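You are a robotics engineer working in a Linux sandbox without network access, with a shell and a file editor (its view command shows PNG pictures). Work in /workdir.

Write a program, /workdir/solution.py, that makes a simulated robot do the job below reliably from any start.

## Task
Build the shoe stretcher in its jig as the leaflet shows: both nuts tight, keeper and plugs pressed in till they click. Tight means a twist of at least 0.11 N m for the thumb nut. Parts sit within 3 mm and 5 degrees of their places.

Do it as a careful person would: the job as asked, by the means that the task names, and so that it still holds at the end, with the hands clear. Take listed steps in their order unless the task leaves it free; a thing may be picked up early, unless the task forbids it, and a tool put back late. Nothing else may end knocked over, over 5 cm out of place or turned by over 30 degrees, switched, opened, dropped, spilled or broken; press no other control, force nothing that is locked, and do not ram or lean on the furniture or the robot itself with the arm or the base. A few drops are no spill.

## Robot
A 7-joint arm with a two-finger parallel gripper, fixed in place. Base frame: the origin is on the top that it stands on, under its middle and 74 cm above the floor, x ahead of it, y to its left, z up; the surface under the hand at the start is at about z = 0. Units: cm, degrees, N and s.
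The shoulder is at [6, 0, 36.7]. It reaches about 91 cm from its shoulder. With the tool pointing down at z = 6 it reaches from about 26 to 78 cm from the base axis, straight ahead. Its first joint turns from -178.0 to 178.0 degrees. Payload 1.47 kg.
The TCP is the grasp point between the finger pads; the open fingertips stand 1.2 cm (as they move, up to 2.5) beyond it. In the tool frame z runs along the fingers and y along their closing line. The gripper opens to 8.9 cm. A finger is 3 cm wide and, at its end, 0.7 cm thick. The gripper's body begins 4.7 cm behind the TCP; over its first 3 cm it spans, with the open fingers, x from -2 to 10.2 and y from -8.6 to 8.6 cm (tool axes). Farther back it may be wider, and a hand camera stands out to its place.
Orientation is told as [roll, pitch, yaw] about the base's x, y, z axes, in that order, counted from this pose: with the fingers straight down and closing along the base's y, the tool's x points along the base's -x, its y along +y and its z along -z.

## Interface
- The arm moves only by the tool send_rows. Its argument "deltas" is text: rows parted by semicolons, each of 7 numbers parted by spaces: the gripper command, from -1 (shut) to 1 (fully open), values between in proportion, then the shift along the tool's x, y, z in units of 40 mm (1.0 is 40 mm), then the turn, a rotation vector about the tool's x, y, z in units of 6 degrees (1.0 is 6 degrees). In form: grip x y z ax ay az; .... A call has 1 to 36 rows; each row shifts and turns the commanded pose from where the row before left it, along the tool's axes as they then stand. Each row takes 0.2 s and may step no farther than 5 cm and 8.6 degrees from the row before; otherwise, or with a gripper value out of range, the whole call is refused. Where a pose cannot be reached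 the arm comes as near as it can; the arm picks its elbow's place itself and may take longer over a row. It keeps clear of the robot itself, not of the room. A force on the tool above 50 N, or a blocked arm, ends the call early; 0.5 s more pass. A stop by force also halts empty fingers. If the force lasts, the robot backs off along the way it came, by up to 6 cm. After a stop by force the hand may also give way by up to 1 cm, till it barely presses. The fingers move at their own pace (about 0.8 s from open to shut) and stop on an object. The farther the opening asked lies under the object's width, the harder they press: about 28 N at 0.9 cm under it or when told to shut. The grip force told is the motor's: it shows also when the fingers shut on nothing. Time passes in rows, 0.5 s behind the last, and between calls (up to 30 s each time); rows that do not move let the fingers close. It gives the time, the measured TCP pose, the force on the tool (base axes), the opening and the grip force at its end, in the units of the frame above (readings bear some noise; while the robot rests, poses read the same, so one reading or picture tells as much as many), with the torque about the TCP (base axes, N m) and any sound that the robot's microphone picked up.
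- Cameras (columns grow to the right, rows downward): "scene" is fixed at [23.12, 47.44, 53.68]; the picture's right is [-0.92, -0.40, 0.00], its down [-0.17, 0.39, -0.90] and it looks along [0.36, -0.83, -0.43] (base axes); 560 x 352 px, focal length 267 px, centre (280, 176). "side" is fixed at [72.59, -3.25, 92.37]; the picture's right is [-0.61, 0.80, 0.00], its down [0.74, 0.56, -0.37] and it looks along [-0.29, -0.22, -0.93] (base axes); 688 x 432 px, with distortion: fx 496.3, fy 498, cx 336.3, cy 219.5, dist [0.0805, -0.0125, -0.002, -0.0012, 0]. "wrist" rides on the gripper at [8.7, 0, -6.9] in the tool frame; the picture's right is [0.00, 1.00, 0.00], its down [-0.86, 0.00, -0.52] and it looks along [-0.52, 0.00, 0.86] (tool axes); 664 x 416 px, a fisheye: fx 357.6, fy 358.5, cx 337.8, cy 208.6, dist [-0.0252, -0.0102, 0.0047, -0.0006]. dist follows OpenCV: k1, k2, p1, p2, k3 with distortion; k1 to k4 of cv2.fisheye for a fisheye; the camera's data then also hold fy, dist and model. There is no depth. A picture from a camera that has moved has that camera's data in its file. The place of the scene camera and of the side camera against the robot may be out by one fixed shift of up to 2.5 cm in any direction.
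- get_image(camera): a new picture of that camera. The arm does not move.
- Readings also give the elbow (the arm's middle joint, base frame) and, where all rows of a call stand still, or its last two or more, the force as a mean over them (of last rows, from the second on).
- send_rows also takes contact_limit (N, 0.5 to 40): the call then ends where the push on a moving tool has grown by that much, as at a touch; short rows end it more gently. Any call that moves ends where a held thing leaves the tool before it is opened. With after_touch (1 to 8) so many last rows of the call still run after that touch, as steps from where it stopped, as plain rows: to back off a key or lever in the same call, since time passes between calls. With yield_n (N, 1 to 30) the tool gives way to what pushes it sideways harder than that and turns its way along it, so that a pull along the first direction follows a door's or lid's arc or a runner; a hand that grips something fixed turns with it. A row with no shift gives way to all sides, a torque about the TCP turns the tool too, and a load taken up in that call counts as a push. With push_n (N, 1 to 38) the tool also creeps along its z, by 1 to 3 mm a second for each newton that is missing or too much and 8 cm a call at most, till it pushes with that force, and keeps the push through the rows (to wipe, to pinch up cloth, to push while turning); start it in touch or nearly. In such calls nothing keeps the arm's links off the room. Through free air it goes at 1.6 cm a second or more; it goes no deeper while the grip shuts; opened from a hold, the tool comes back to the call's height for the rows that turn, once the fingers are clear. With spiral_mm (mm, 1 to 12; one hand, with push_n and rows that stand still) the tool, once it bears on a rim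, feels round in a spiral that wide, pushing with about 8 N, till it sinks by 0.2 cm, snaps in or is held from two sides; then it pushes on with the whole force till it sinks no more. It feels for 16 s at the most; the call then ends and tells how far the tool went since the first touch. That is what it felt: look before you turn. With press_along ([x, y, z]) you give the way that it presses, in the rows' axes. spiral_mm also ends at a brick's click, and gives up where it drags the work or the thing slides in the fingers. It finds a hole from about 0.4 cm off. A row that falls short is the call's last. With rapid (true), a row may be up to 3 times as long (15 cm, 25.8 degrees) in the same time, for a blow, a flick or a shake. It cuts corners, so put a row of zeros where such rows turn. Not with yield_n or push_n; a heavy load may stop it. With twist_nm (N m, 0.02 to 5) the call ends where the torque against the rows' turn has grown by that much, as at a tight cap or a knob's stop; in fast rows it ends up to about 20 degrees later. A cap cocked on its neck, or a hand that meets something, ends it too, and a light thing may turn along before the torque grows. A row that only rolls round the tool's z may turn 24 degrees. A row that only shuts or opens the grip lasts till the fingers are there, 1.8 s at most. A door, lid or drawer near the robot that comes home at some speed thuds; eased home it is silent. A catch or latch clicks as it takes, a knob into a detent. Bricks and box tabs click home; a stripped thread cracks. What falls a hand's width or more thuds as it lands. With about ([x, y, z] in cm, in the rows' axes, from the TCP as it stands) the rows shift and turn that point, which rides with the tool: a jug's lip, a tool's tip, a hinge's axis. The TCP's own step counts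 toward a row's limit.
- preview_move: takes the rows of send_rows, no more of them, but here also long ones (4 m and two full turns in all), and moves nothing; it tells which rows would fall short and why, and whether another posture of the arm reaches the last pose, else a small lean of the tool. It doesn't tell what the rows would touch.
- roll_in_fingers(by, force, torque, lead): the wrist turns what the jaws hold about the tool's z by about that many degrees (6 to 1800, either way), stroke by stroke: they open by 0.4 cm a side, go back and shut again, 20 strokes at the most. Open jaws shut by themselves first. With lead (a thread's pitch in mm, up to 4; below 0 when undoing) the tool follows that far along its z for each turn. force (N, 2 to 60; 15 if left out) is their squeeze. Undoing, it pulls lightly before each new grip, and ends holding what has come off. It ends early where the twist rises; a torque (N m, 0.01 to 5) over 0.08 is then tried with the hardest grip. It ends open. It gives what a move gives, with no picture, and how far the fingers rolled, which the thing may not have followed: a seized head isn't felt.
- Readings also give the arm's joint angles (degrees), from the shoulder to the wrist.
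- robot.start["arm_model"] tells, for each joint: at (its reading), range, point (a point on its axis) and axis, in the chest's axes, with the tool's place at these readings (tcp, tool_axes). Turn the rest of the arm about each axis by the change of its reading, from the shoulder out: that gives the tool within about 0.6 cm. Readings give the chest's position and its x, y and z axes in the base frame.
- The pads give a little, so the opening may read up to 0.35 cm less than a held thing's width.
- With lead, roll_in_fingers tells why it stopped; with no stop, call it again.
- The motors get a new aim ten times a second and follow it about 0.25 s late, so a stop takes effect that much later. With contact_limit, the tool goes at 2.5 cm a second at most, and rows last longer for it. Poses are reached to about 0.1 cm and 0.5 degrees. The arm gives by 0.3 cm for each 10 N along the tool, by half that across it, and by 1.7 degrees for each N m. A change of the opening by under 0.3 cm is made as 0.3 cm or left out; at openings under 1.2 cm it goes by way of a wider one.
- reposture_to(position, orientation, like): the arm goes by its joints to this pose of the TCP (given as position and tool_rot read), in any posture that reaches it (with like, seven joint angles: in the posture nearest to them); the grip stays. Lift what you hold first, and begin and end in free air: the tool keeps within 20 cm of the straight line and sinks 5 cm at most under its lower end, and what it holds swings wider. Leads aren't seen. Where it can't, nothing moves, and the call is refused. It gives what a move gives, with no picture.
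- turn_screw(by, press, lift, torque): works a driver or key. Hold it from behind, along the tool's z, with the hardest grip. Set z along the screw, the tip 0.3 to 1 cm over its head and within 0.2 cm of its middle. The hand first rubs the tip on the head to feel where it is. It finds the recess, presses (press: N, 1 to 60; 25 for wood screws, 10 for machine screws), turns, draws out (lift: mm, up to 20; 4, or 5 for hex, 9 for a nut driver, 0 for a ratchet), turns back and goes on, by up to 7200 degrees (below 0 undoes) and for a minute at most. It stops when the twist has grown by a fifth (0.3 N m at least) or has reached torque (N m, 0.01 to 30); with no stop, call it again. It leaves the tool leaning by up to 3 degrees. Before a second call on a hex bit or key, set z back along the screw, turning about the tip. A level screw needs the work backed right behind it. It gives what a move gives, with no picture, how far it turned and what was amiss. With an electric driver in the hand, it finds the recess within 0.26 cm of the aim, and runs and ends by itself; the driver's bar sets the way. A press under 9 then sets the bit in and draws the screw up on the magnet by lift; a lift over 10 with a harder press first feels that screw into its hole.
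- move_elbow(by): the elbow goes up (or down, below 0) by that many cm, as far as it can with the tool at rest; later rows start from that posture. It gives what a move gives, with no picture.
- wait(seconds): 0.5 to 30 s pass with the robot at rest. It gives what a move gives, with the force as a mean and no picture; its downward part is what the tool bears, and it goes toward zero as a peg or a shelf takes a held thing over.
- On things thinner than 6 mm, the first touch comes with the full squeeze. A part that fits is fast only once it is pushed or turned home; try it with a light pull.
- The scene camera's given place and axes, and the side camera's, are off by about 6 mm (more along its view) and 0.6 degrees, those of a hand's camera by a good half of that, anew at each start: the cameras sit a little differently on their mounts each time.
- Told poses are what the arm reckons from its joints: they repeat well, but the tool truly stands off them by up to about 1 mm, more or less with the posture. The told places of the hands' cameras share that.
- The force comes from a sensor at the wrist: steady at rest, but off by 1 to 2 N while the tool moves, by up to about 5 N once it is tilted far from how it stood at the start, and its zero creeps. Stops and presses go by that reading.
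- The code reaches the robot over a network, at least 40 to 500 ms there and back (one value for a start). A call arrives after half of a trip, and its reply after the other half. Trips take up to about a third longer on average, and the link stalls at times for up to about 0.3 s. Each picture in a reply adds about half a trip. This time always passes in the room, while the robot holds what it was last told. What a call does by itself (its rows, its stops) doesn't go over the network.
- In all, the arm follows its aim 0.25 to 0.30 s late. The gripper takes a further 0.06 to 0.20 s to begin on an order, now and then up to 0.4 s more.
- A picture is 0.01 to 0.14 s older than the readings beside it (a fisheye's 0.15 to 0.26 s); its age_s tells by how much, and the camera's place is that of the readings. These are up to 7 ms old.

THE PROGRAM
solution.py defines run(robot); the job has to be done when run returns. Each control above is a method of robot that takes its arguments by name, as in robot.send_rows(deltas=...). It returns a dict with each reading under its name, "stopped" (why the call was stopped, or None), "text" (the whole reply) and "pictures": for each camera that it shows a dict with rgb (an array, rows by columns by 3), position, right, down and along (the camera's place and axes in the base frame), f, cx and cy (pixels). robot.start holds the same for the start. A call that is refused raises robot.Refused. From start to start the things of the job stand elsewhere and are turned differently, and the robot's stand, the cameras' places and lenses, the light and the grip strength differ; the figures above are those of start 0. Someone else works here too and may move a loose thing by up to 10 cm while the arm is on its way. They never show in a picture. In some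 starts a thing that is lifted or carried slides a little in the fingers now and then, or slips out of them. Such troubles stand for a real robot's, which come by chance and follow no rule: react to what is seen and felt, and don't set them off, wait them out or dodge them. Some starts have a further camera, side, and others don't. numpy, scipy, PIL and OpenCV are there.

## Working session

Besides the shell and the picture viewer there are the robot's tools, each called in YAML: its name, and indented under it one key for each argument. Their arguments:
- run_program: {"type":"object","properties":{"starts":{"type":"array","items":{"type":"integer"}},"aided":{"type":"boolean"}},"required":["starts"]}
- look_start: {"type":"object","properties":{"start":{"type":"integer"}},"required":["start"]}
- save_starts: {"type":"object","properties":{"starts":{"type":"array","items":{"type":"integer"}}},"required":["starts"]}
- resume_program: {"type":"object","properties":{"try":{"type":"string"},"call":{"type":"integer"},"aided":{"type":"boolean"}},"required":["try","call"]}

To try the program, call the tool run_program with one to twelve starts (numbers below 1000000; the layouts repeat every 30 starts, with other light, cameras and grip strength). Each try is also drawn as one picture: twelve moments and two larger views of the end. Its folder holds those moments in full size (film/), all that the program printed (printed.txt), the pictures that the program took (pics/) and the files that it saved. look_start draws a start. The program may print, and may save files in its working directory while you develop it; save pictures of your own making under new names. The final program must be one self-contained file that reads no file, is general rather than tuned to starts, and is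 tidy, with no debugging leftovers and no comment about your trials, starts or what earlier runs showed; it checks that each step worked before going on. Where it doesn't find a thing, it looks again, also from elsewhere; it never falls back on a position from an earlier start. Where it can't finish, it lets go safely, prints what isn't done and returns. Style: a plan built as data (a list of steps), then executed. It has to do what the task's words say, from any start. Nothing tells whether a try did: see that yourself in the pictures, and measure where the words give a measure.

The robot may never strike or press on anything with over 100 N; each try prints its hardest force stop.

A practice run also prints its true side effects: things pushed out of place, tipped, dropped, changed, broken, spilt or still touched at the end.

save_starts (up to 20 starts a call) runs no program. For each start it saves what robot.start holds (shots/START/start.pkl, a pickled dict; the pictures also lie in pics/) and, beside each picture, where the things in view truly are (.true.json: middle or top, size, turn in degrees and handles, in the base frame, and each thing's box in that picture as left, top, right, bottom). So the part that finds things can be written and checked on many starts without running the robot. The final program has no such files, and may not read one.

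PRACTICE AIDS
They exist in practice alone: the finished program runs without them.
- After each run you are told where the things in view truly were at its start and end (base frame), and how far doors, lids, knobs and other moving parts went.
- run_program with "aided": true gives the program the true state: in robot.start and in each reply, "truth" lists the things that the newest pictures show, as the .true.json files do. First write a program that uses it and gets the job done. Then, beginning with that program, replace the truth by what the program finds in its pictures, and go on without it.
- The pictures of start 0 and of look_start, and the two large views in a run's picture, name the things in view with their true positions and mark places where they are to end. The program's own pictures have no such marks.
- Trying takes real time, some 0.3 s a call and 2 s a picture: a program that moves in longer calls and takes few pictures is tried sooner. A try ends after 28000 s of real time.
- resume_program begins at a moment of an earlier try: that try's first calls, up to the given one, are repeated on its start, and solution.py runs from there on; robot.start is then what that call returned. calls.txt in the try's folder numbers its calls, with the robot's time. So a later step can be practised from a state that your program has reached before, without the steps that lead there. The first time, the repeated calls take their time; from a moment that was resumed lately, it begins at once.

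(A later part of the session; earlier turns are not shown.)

```bash
cd /workdir/dev; wc -l src/*.py; cat ed.py; cat mk; cat src/80_build.py
```

```text
   112 src/00_head.py
    65 src/10_arm.py
   183 src/20_view.py
    97 src/30_jig.py
   168 src/35_shapes.py
   163 src/40_space.py
   444 src/45_find.py
   227 src/50_hand.py
   154 src/55_bench.py
   218 src/60_grasp.py
   140 src/70_eye.py
   466 src/80_build.py
  2437 total
def sub(path, old, new):
    path = '/workdir/dev/' + (path if '.py' in path else __import__('glob').glob('/workdir/dev/src/%s*' % path)[0][13:])
    s = open(path).read(); assert s.count(old) == 1, (path, s.count(old), old); open(path, 'w').write(s.replace(old, new))
def cut(path, a, b, new):
    path = '/workdir/dev/' + (path if '.py' in path else __import__('glob').glob('/workdir/dev/src/%s*' % path)[0][13:])
    s = open(path).read(); i = s.index(a); j = s.index(b, i) if b else len(s); open(path, 'w').write(s[:i] + new + s[j:])
#!/bin/bash
cd /workdir/dev; cat src/*.py $1 debug.py > ../solution.py; python -m py_compile ../solution.py && python -m pyflakes ../solution.py 2>/dev/null | grep -v 'imported but\|redefinition' | head
# ---------------------------------------------------------------- the plan

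@dataclass
class Step:
    """One part to fit. `seat` gives its place from the poses of the `carriers`: the jig or earlier steps' parts.

    Heights over the seat: the part meets its guides at `entry` and is safely in them at `caught`.
    The fingers must have room at one of `drops`, the lower the better.
    """
    name: str
    shape: Shape
    carriers: tuple
    seat: callable
    finish: str
    entry: float
    caught: float
    drops: tuple = (0.0,)


def at(x, y, z):
    return lambda carrier: flat(*apply(carrier, (x, y, z)), yaw_of(carrier))


def spindle_seat(left, right, heel):
    middle = (apply(left, TOES[1].holes[1]) + apply(right, TOES[-1].holes[1])) / 2
    ahead = middle - heel[:3, 3]
    return flat(*middle[:2], POCKET_FLOOR + 3.38, math.atan2(ahead[1], ahead[0])) @ flat(-9.97, 0)


def link_seat(left, right):
    a, b = apply(left, (5.55, -0.5, 2.78)), apply(right, (5.55, 0.5, 2.78))
    return flat(*(a + b) / 2, math.atan2(b[0] - a[0], a[1] - b[1]))


JIG, LEFT, RIGHT, BACK = 'jig', 'left toe half', 'right toe half', 'heel block'
PLAN = [
    Step(LEFT, TOES[1], (JIG,), at(6.75, 2.7, POCKET_FLOOR), 'lay', 0.4, 0.24),
    Step(RIGHT, TOES[-1], (JIG,), at(6.75, -2.7, POCKET_FLOOR), 'lay', 0.4, 0.24),
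    Step(BACK, HEEL, (JIG,), at(-12.78, 0, POCKET_FLOOR), 'lay', 0.4, 0.24),
    Step('spindle', SPINDLE, (LEFT, RIGHT, BACK), spindle_seat, 'lay', 2.7, 0.35),
    Step('keeper', KEEPER, (BACK,), at(0.9, 0, 3.72), 'press', 0.95, 0.7, (-0.08, 0.4)),
    Step('toe link', LINK, (LEFT, RIGHT), link_seat, 'lay', 1.55, 0.9, (0.4,)),
    Step('left nut', NUT, (LEFT,), at(5.55, -0.5, 3.18), 'screw', 1.15, 0.75, (0.35,)),
    Step('right nut', NUT, (RIGHT,), at(5.55, 0.5, 3.18), 'screw', 1.15, 0.75, (0.35,)),
    Step('left instep plug', PLUG, (LEFT,), at(-3.03, -0.49, 3.3), 'press', 0.9, 0.72, (-0.14, 0.35)),
    Step('right instep plug', PLUG, (RIGHT,), at(-3.03, 0.49, 3.3), 'press', 0.9, 0.72, (-0.14, 0.35)),
    Step('left front plug', PLUG, (LEFT,), at(2.17, -0.1, 1.9), 'press', 0.9, 0.72, (-0.14, 0.35)),
    Step('right front plug', PLUG, (RIGHT,), at(2.17, 0.1, 1.9), 'press', 0.9, 0.72, (-0.14, 0.35)),
]
ATTEMPTS = 7
TAPS = box(*[np.linspace(-0.48, 0.48, 25)] * 2, [0])
TAP_PUSH, TAP_REACH = 11.0, 0.12
HELD_PUSH, HARDEST_PUSH = 30.0, 44.0
NUT_TORQUE, NUT_LEAD, NUT_TRAVEL = 0.18, 0.75, 0.45
KNOB_DOWN = pose((-5.85, 0, 1.95), turn(Y * rad(-12))) @ flat(5.85, 0)  # from the spindle's seat: its rod just over the heel


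def way_in(step, seat):
    """The stations on a part's way down to just over its guides, each as the motion that takes it there from its seat.

    A knob that belongs under the robot's plate comes in low, from the side.
    """
    points = apply(seat, step.shape.points)
    if step.shape is SPINDLE and under_plate(points):
        low = seat @ KNOB_DOWN @ inv(seat)
        for aside in (shifted(low, side * length * seat[:3, 1]) for length in range(3, 20) for side in (1, -1)):
            if not under_plate(apply(aside, points), 2.5):
                return np.array([shifted(aside, Z * 1.5), aside, low, pose(Z * 1.3)])
    return pose([Z * (step.entry + over) for over in (1.7, 1.0, 0.45)])


# ---------------------------------------------------------------- handling things

def squared(held, grip):
    """A thing's pose in the tool's frame once the jaws have centred it and turned it square to them."""
    if grip.around is None:
        across = held[:3, :3] @ grip.across
        swing = np.cross(across, Y * np.sign(across[1]))
    else:
        around = held[:3, :3] @ grip.around
        swing = np.cross(around, unit(around * (1, 0, 1)))
    centre = apply(held, grip.centre)
    return pose(centre * (1, 0, 1), turn(swing)) @ shifted(held, -centre)


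class Handler:
    """Picks things up and sets them down. `held` is the pose of `thing` in the tool's frame."""

    def __init__(self, robot):
        self.hand = Hand(robot)
        self.scout = Scout(self.hand)
        self.thing = self.grasp = self.held = None
        self.troubled = []

    @property
    def bench(self):
        return self.scout.bench

    def troubles_at(self, thing):
        return sum(np.linalg.norm(thing.middle - point) < 1.5 for point in self.troubled)

    def take(self, thing, grasp):
        hand, shape, self.thing, self.grasp = self.hand, thing.shape, thing, grasp
        hand.travel(shifted(grasp.pick, Z * 3.0), grasp.q_pick, self.bench.heights(), grasp.opening)
        seen, agreed = fit(shape.outlined if tilt_of(thing.pose) > rad(20) else shape, thing.pose, [hand.look()],
                           np.r_[0.06, 0.06, 0.02, 0.002, 0.002, 0.005], (0.3, 0.2, 0.12))
        if agreed < 0.3 and not self.troubles_at(thing):
            raise Trouble('the %s is no longer where it was' % shape.name)
        if agreed >= 0.3:
            grasp.pick, thing.pose = seen @ inv(thing.pose) @ grasp.pick, seen
        hand.follow([shifted(grasp.pick, Z * 1.5)], 1.0)
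        if not hand.follow([grasp.pick], 0.5, contact_limit=6) and gap(hand.pose, grasp.pick)[0] > 0.3:
            raise Trouble('the fingers do not come down round the %s' % shape.name)
        hand.set_opening(0)
        if not -0.55 < hand.opening - grasp.grip.width < 0.25:
            hand.set_opening(grasp.opening)
            raise Trouble('the fingers missed the %s' % shape.name)
        self.held = squared(inv(hand.pose) @ thing.pose, grasp.grip)
        hand.load, hand.gripped = apply(self.held, shape.points), hand.opening
        hand.rise(2.0, 1.0)

    def look_in_hand(self):
        """Measures the held thing, which may have slid in the fingers; gives the picture, with the thing left out."""
        view, shape = self.hand.look(), self.thing.shape.outlined
        swing = 0.005 if shape.size > 3.5 else 0.03
        firm, slid = (fit(shape, view.hand @ self.held, [view], spread, reaches, view.hand[:3, :3]) for spread, reaches in (
            (np.r_[0.05, 0.02, 0.05, 0.003, swing, 0.003], (0.3, 0.2, 0.12)),
            (np.r_[0.25, 0.02, 0.4, 0.003, 0.2, 0.003], (0.9, 0.6, 0.4, 0.3, 0.2, 0.12))))
        T = slid[0] if slid[1] > firm[1] + 0.1 else firm[0]
        self.held = inv(view.hand) @ T
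        self.hand.load = apply(self.held, shape.points)
        view.cover([apply(T, piece) for piece, _ in shape.pieces])
        return view

    def let_go(self, opening):
        self.thing.pose = self.hand.pose @ self.held
        self.hand.set_opening(opening)

    def set_down(self, put, q, opening):
        self.hand.travel(shifted(put, Z * 1.8), q, self.bench.heights(self.thing))
        self.hand.touch(shifted(put, -Z * 0.25), 4)
        self.let_go(opening)
        if abs(put[2, 1]) > 0.6:  # the thing rests on the lower finger
            self.hand.follow([self.hand.aim @ pose(-Z * 3.0)], 0.4)
        self.hand.rise(3.0)

    def put_aside(self, thing, next_grasp=None, waiting=()):
        """Lays a freshly measured thing on the free table, more upright if it can, and so that `next_grasp` is a good one.

        If it can't be taken, it is slid into the open, or its nearest neighbour is laid aside in its stead.
        """
        chain, heights, now = self.hand.chain, self.bench.heights(thing), tilt_of(thing.pose)
        as_it_is = min(map(tipped, thing.shape.rests), key=lambda rest: abs(tilt_of(rest) - now) - 0.02 * rest[2] @ thing.pose[2, :3])
        for attitude in [lay for lay in map(tipped, thing.shape.lays) if tilt_of(lay) < now - rad(20)] + [as_it_is]:
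            goals, choices = lay_bys(self.bench, thing, attitude, chain.shoulder), []
            ready = next_grasp and tilt_of(attitude) < rad(60 if thing.shape.size < 3.5 else 10)
            while len(goals) and len(choices) < 7:
                grasp = choose_grasp(chain, heights, thing, goals, rough=True)
                if grasp is None:
                    break
                goal = grasp.put @ inv(grasp.pick) @ thing.pose
                later = getattr(next_grasp(goal), 'cost', 99.0) if ready else 0.0
                choices.append((grasp.cost + later, grasp))
                axis = 2 if thing.shape.round else 0
                goals = goals[(goals[:, :3, axis] @ goal[:3, axis] < 0.95) & (later > 2.0)]
            if choices:
                grasp = min(choices, key=lambda choice: choice[0])[1]
                self.take(thing, grasp)
                self.set_down(grasp.put, grasp.q_put, grasp.release)
                return
        if self.nudge(thing):
            return
        apart = {other: other.distance(np.concatenate(thing.pieces())).min() for other in self.bench.movable(thing, *waiting)}
        if min(apart.values(), default=np.inf) > 16:
            raise Trouble('no way to take the %s' % thing.shape.name)
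        other = min(apart, key=apart.get)
        if self.scout.inspect(other):
            self.put_aside(other, waiting=(thing, *waiting))

    def nudge(self, thing):
        """Slides a hemmed-in small thing into the open with the shut fingertips; tells whether there is a way to."""
        hand, bench, self.thing = self.hand, self.bench, thing
        push = thing.shape.size < 3.5 and choose_nudge(hand.chain, bench.heights(thing), thing, yaw_of(bench.jig))
        if push:
            tool, q, shift = push
            hand.travel(shifted(tool, Z * 3.0), q, bench.heights(), 0.0)
            if not hand.touch(tool, 6, 0.5) or gap(hand.pose, tool)[0] < 0.3:
                hand.touch(shifted(hand.aim, shift), 10, 0.5)
            thing.pose = shifted(thing.pose, (hand.pose - tool)[:3, 3] * (1, 1, 0))
            hand.follow([shifted(hand.aim, -0.3 * unit(shift))])
            hand.rise(3.0)
        return bool(push)

    def way_out(self):
        """The pose and posture in which to be rid of the held thing: at a lay-by if the fingers have room, else where it lay."""
        grasp, chain, heights = self.grasp, self.hand.chain, self.bench.heights(self.thing)
        puts = lay_bys(self.bench, self.thing, (grasp.put @ self.held)[:3, :3], chain.shoulder).reshape(-1, 4, 4) @ inv(self.held)
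        puts = puts[heights.room(apply(puts, finger_points(grasp.opening))) > 0.05]
        if len(puts):
            q, costs = arm_cost(chain, puts, grasp.grip.width, heights)
            best = np.argmin(costs + lean_cost(puts[:, 2]))
            if np.isfinite(costs[best]):
                return puts[best], q[best]
        return grasp.pick, grasp.q_pick

    def free_hand(self):
        """Sets what the hand holds down on the free table, or else where it is, and lifts the hand."""
        hand = self.hand
        try:
            hand.rise(3.5)
            if hand.gripped:
                self.set_down(*self.way_out(), self.grasp.opening)
        except Trouble:
            if hand.gripped:
                hand.gripped = 0.0
                hand.touch(shifted(hand.aim, -Z * hand.aim[2, 3]), 4)
                self.let_go(hand.opening + 0.8)
                hand.rise(3.5)

    def recover(self):
        """After a trouble: frees the hand, forgets where the thing in work was, and looks round there and where it happened."""
        places = [self.hand.pose[:3, 3] * (1, 1, 0)]
        self.free_hand()
        bench, thing, self.thing = self.bench, self.thing, None
        if thing and thing in bench.things and not thing.fitted:
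            self.troubled.append(thing.middle)
            bench.things.remove(thing)
            places = np.array([thing.middle * (1, 1, 0)] + places)
            for spot in places[thinned(places, 8.0)]:
                views = self.scout.pictures(spot, 2, (30, 36, 43), (25, 15, 35, 45))
                bench.notice_big(views)
                bench.notice_small(views, spot, 12)


# ---------------------------------------------------------------- doing the steps

class Builder(Handler):
    """Carries out the plan's steps. `fitted` holds each step's part from when it is in its guides."""

    def __init__(self, robot):
        super().__init__(robot)
        self.fitted = {}

    def seat(self, step):
        return step.seat(*(self.bench.jig if name == JIG else self.fitted[name].pose for name in step.carriers))

    def remeasure(self, names, views, shift):
        """Refines the poses of the jig or of wooden parts in their pockets, which may have moved by about `shift`."""
        for name in names:
            if name == JIG:
                self.bench.jig = fit_jig(views, self.bench.jig, (0.2, 0.12))
            else:
                part = self.fitted[name]
                T = fit(self.bench.exposed(part), part.pose, views, shift * np.r_[1, 1, 0.7, 1e-3, 1e-3, 0.06], (0.3, 0.2, 0.12))[0]
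                part.pose = flat(*T[:2, 3], POCKET_FLOOR, yaw_of(T))

    def grasp_for(self, step, thing, *ignored):
        heights, seat = self.bench.heights(thing, *ignored), self.seat(step)
        goals, via = equivalents(step.shape, seat), [motion for motion in way_in(step, seat) if tilt_of(motion) > 0.01]
        grasps = [choose_grasp(self.hand.chain, heights, thing, goals, drop=drop, lean=rad(40), via=via) for drop in step.drops]
        return min(filter(None, grasps), key=lambda grasp: grasp.cost + 1.5 * grasp.drop, default=None)

    def litter(self, step):
        """Loose parts that are in a step's way: all that lie on the jig while the big parts go in, later those on the seat."""
        seat = Thing(step.shape, self.seat(step))
        return [thing for thing in self.bench.on_jig() if thing.shape is not step.shape and self.troubles_at(thing) < 2
                and (step.shape.size > 3.5 or seat.distance(thing.middle) < thing.shape.size)]

    def prepare(self, step):
        """Clears what is in the way and brings the step's part where it can be taken; gives the part and the grasp."""
        for _ in range(12):
            litter = self.litter(step)
            if litter:
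                if self.scout.inspect(litter[0]) and litter[0] in self.litter(step):
                    self.put_aside(litter[0])
                continue
            thing = self.scout.find(step.shape, lambda things: min(things, key=self.troubles_at))
            if self.troubles_at(thing) % 3 == 2 and thing.shape is not LINK and self.nudge(thing):
                continue
            grasp = self.grasp_for(step, thing)
            if grasp:
                return thing, grasp
            others = self.bench.movable(thing)
            grasp = self.grasp_for(step, thing, *others)
            if grasp:
                points = apply(np.array([grasp.pick, grasp.put]), np.r_[finger_points(grasp.opening), body_points(grasp.opening)])
                other = min(others, key=lambda other: other.distance(points.reshape(-1, 3)).min())
                if self.scout.inspect(other):
                    self.put_aside(other, waiting=(thing,))
            else:
                self.put_aside(thing, lambda goal: self.grasp_for(step, Thing(thing.shape, goal), thing))
        raise Trouble('the %s cannot be got at' % step.name)

    def slide_in(self, step, put):
        """Lowers a big part, and feels round with it if it stops short; tells whether it is in its guides."""
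        hand = self.hand
        hand.touch(shifted(put, -Z * 0.25))
        if hand.pose[2, 3] - put[2, 3] > step.caught:
            hand.feel_round()
        return hand.pose[2, 3] - put[2, 3] < step.caught + 0.05

    def tap_in(self, step, put):
        """Pushes a small part down at the likeliest spot round its place, then at the next, till it sinks into its guides."""
        hand, touches, ends = self.hand, [], []
        nearby = np.linalg.norm(TAPS[:, None] - TAPS, axis=2) < TAP_REACH + 0.03
        sunk, safe = 0.0, step.caught - 0.1
        for _ in range(12):
            chance = np.exp(-0.5 * (TAPS ** 2).sum(1) / 0.16 ** 2)
            for end in ends:
                chance[np.linalg.norm((TAPS - end)[:, :2], axis=1) < TAP_REACH] *= 10 if end[2] < sunk else 0.1
            spot = shifted(put, TAPS[(nearby @ chance).argmax()])
            hand.follow([shifted(spot, Z * (max(touches, default=step.entry) + 0.4))], 0.5)
            hand.touch(shifted(spot, -Z * 0.25), step=0.15)
            touches.append(hand.pose[2, 3] - put[2, 3])
            if not safe < touches[-1] < step.entry + 0.5:
                return touches[-1] <= safe
            ends.append(hand.bear_down(TAP_PUSH, put[2, 3] + safe)[1] - put[:3, 3])
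            sunk = max(np.percentile(touches, 70) - 0.55 * (step.entry - step.caught), safe)
            if ends[-1][2] < sunk or hand.clicked:
                return True
            hand.rise(0.5)
        return False

    def insert(self, step):
        """Brings the held part into its guides; gives the tool's pose for the part in its seat."""
        hand = self.hand
        start = way_in(step, self.seat(step))[0] @ self.grasp.put
        hand.travel(start, hand.chain.solve(start[None], self.grasp.q_put)[0][0], self.bench.heights(self.thing))
        for _ in range(3):
            self.remeasure(step.carriers, [self.look_in_hand()], 0.08)
            seat = self.seat(step)
            put = nearest_like(step.shape, seat, hand.pose @ self.held) @ inv(self.held)
            if gap(put, self.grasp.put)[1] > rad(25):
                raise Trouble('the %s has turned in the fingers' % step.name)
            way = way_in(step, seat) @ put
            hand.follow(way[1:], 0.7, rad(3))
            if (self.slide_in if step.shape.size > 3.5 else self.tap_in)(step, put):
                return put
            hand.rise(0.6)
            hand.follow(way[::-1], 1.0, rad(3))
        raise Trouble('the %s does not go into its place' % step.name)

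    def place(self, step):
        """Fetches a step's part and leaves it in its guides, pressed in if that is asked and the fingers have room."""
        self.take(*self.prepare(step))
        put = self.insert(step)
        if step.finish == 'press':
            reached = self.hand.bear_down(HELD_PUSH, put[2, 3] + self.grasp.drop - 0.02)[1]
            if not self.hand.clicked and reached[2] - put[2, 3] > step.caught:
                raise Trouble('the %s does not enter its holes' % step.name)
        self.let_go(self.grasp.release)
        self.thing.fitted, self.fitted[step.name] = True, self.thing
        self.thing.home = step.finish == 'lay' or step.finish == 'press' and self.hand.clicked
        self.hand.rise(3.0)

    def press(self, step, part):
        """Presses a part that stands in its holes with the shut fingertips; tells whether it is felt to be home."""
        hand, seat = self.hand, self.seat(step)
        top = np.r_[part.middle[:2], seat[2, 3] + step.shape.points[:, 2].max()]
        tool, q = choose_push(hand.chain, self.bench.heights(part), top, seat[:3, 1])
        hand.travel(shifted(tool, Z * 2.4), q, self.bench.heights())
        hand.set_opening(0)
        hand.touch(shifted(tool, -Z * 0.35))
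        part.presses, proud, home = part.presses + 1, hand.pose[2, 3] - tool[2, 3], False
        if proud < step.entry + 0.05:
            load = hand.bear_down(HARDEST_PUSH, tool[2, 3] - 0.4)[0]
            home = hand.clicked or load > HARDEST_PUSH - 5 and proud < 0.2
        hand.rise(3.0)
        return home

    def screw(self, step, part):
        """Runs a nut that stands on its stud down, and tells whether it is tight."""
        hand, seat, grip = self.hand, self.seat(step), NUT.grips[0]
        height = np.clip(part.middle[2] - 0.5 - seat[2, 3], 0, NUT_TRAVEL)
        point = np.r_[part.middle[:2], seat[2, 3] + 0.2 + tip_depth(grip.width)]
        tools = pose(point, hand_axes(HEADINGS))
        q, costs = arm_cost(hand.chain, tools, grip.width, self.bench.heights())
        best = (costs + abs(q[:, 6])).argmin()
        hand.travel(shifted(tools[best], Z * 3.0), q[best], self.bench.heights(), grip.width + 1.2)
        stops = 0
        for _ in range(7):
            upright = pose(point + Z * height, hand_axes(yaw_of(hand.pose @ pose(rotation=DOWN))))
            hand.follow([upright], 0.5, contact_limit=6)
            rolled, tight = hand.roll(720, NUT_TORQUE, NUT_LEAD)
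            height = max(height - 0.1 * NUT_LEAD * rolled / 360, 0)
            stops = stops + 1 if tight and rolled < 30 else int(tight)
            if stops == 2 or not (rolled or tight):
                break
        hand.rise(3.0)
        hand.unwind()
        return stops == 2

    def in_seat(self, step, like, views):
        """Measures a step's part near its seat: its pose, the seat's, whether it is in its guides, and whether it is down."""
        self.remeasure([name for name in step.carriers if name != JIG], views, 0.15)
        shape, big = step.shape, step.shape.size > 3.5
        seat = nearest_like(shape, self.seat(step), like)
        T, agreed = fit(shape, seat, views, np.r_[0.5, 0.5, 0.5, [0.02 if big else 0.1] * 3])
        off = apply(T, shape.centre) - apply(seat, shape.centre)
        return T, seat, agreed > 0.45 and np.linalg.norm(off[:2]) < 0.3 and gap(T, seat)[1] < rad(4 if big else 12), off[2] < 0.27

    def check(self, step):
        """Looks at a step's part, and raises Trouble unless it is home in its seat."""
        part, views = self.fitted[step.name], []
        for distances, slants in (((18, 22, 27), (35, 25, 45)), ((24, 28, 32), (45, 20, 55))):
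            views += self.scout.pictures(part.middle, 2, np.add(distances, step.shape.size / 2), slants)
            T, seat, guided, down = self.in_seat(step, part.pose, views)
            if guided and down and part.home:
                part.pose = flat(*T[:2, 3], POCKET_FLOOR, yaw_of(T)) if step.shape in LEAST_SCORE else seat
                return
            if guided and not part.home:
                break
        if part.home and step.finish != 'lay' and not guided:
            return
        part.pose, part.home, self.thing = T, False, part
        if not guided or step.finish == 'lay' or part.presses >= 2:
            part.fitted, part.presses = False, 0
            del self.fitted[step.name]
        raise Trouble('the %s is not home' % step.name)

    def adopt(self, step):
        """Looks whether a missing part already stands in its guides; if so, notes it as fitted."""
        seat = self.seat(step)
        views = self.scout.pictures(apply(seat, step.shape.centre), 3, np.add((20, 24, 28), step.shape.size / 2), (35, 25, 45))
        T, _, guided, _ = self.in_seat(step, seat, views)
        if guided:
            self.fitted[step.name] = Thing(step.shape, T, fitted=True, home=step.finish == 'lay')
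            self.bench.things.append(self.fitted[step.name])
        return guided

    def do(self, step):
        try:
            if step.name not in self.fitted:
                self.place(step)
        except Missing:
            if not self.adopt(step):
                raise
        part = self.fitted[step.name]
        if not part.home:
            part.home = {'press': self.press, 'screw': self.screw}[step.finish](step, part)
        self.check(step)

    def persist(self, action):
        """Tries an action until it works; gives the last trouble if it never does."""
        for _ in range(ATTEMPTS):
            try:
                return action()
            except (Trouble, self.hand.robot.Refused) as trouble:
                last = trouble
            with suppress(Trouble, self.hand.robot.Refused):
                self.recover()
        return last


def run(robot):
    builder, left = Builder(robot), list(PLAN)
    trouble = builder.persist(builder.scout.survey)
    while left and not trouble:
        trouble = builder.persist(lambda: builder.do(left[0]))
        left = left if trouble else left[1:]
    builder.free_hand()
    builder.hand.rise(6.0)
    if trouble:
        print('Stopped: %s. Not done: %s.' % (trouble, ', '.join(step.name for step in left)))
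    else:
        print('The shoe stretcher is built.')
```

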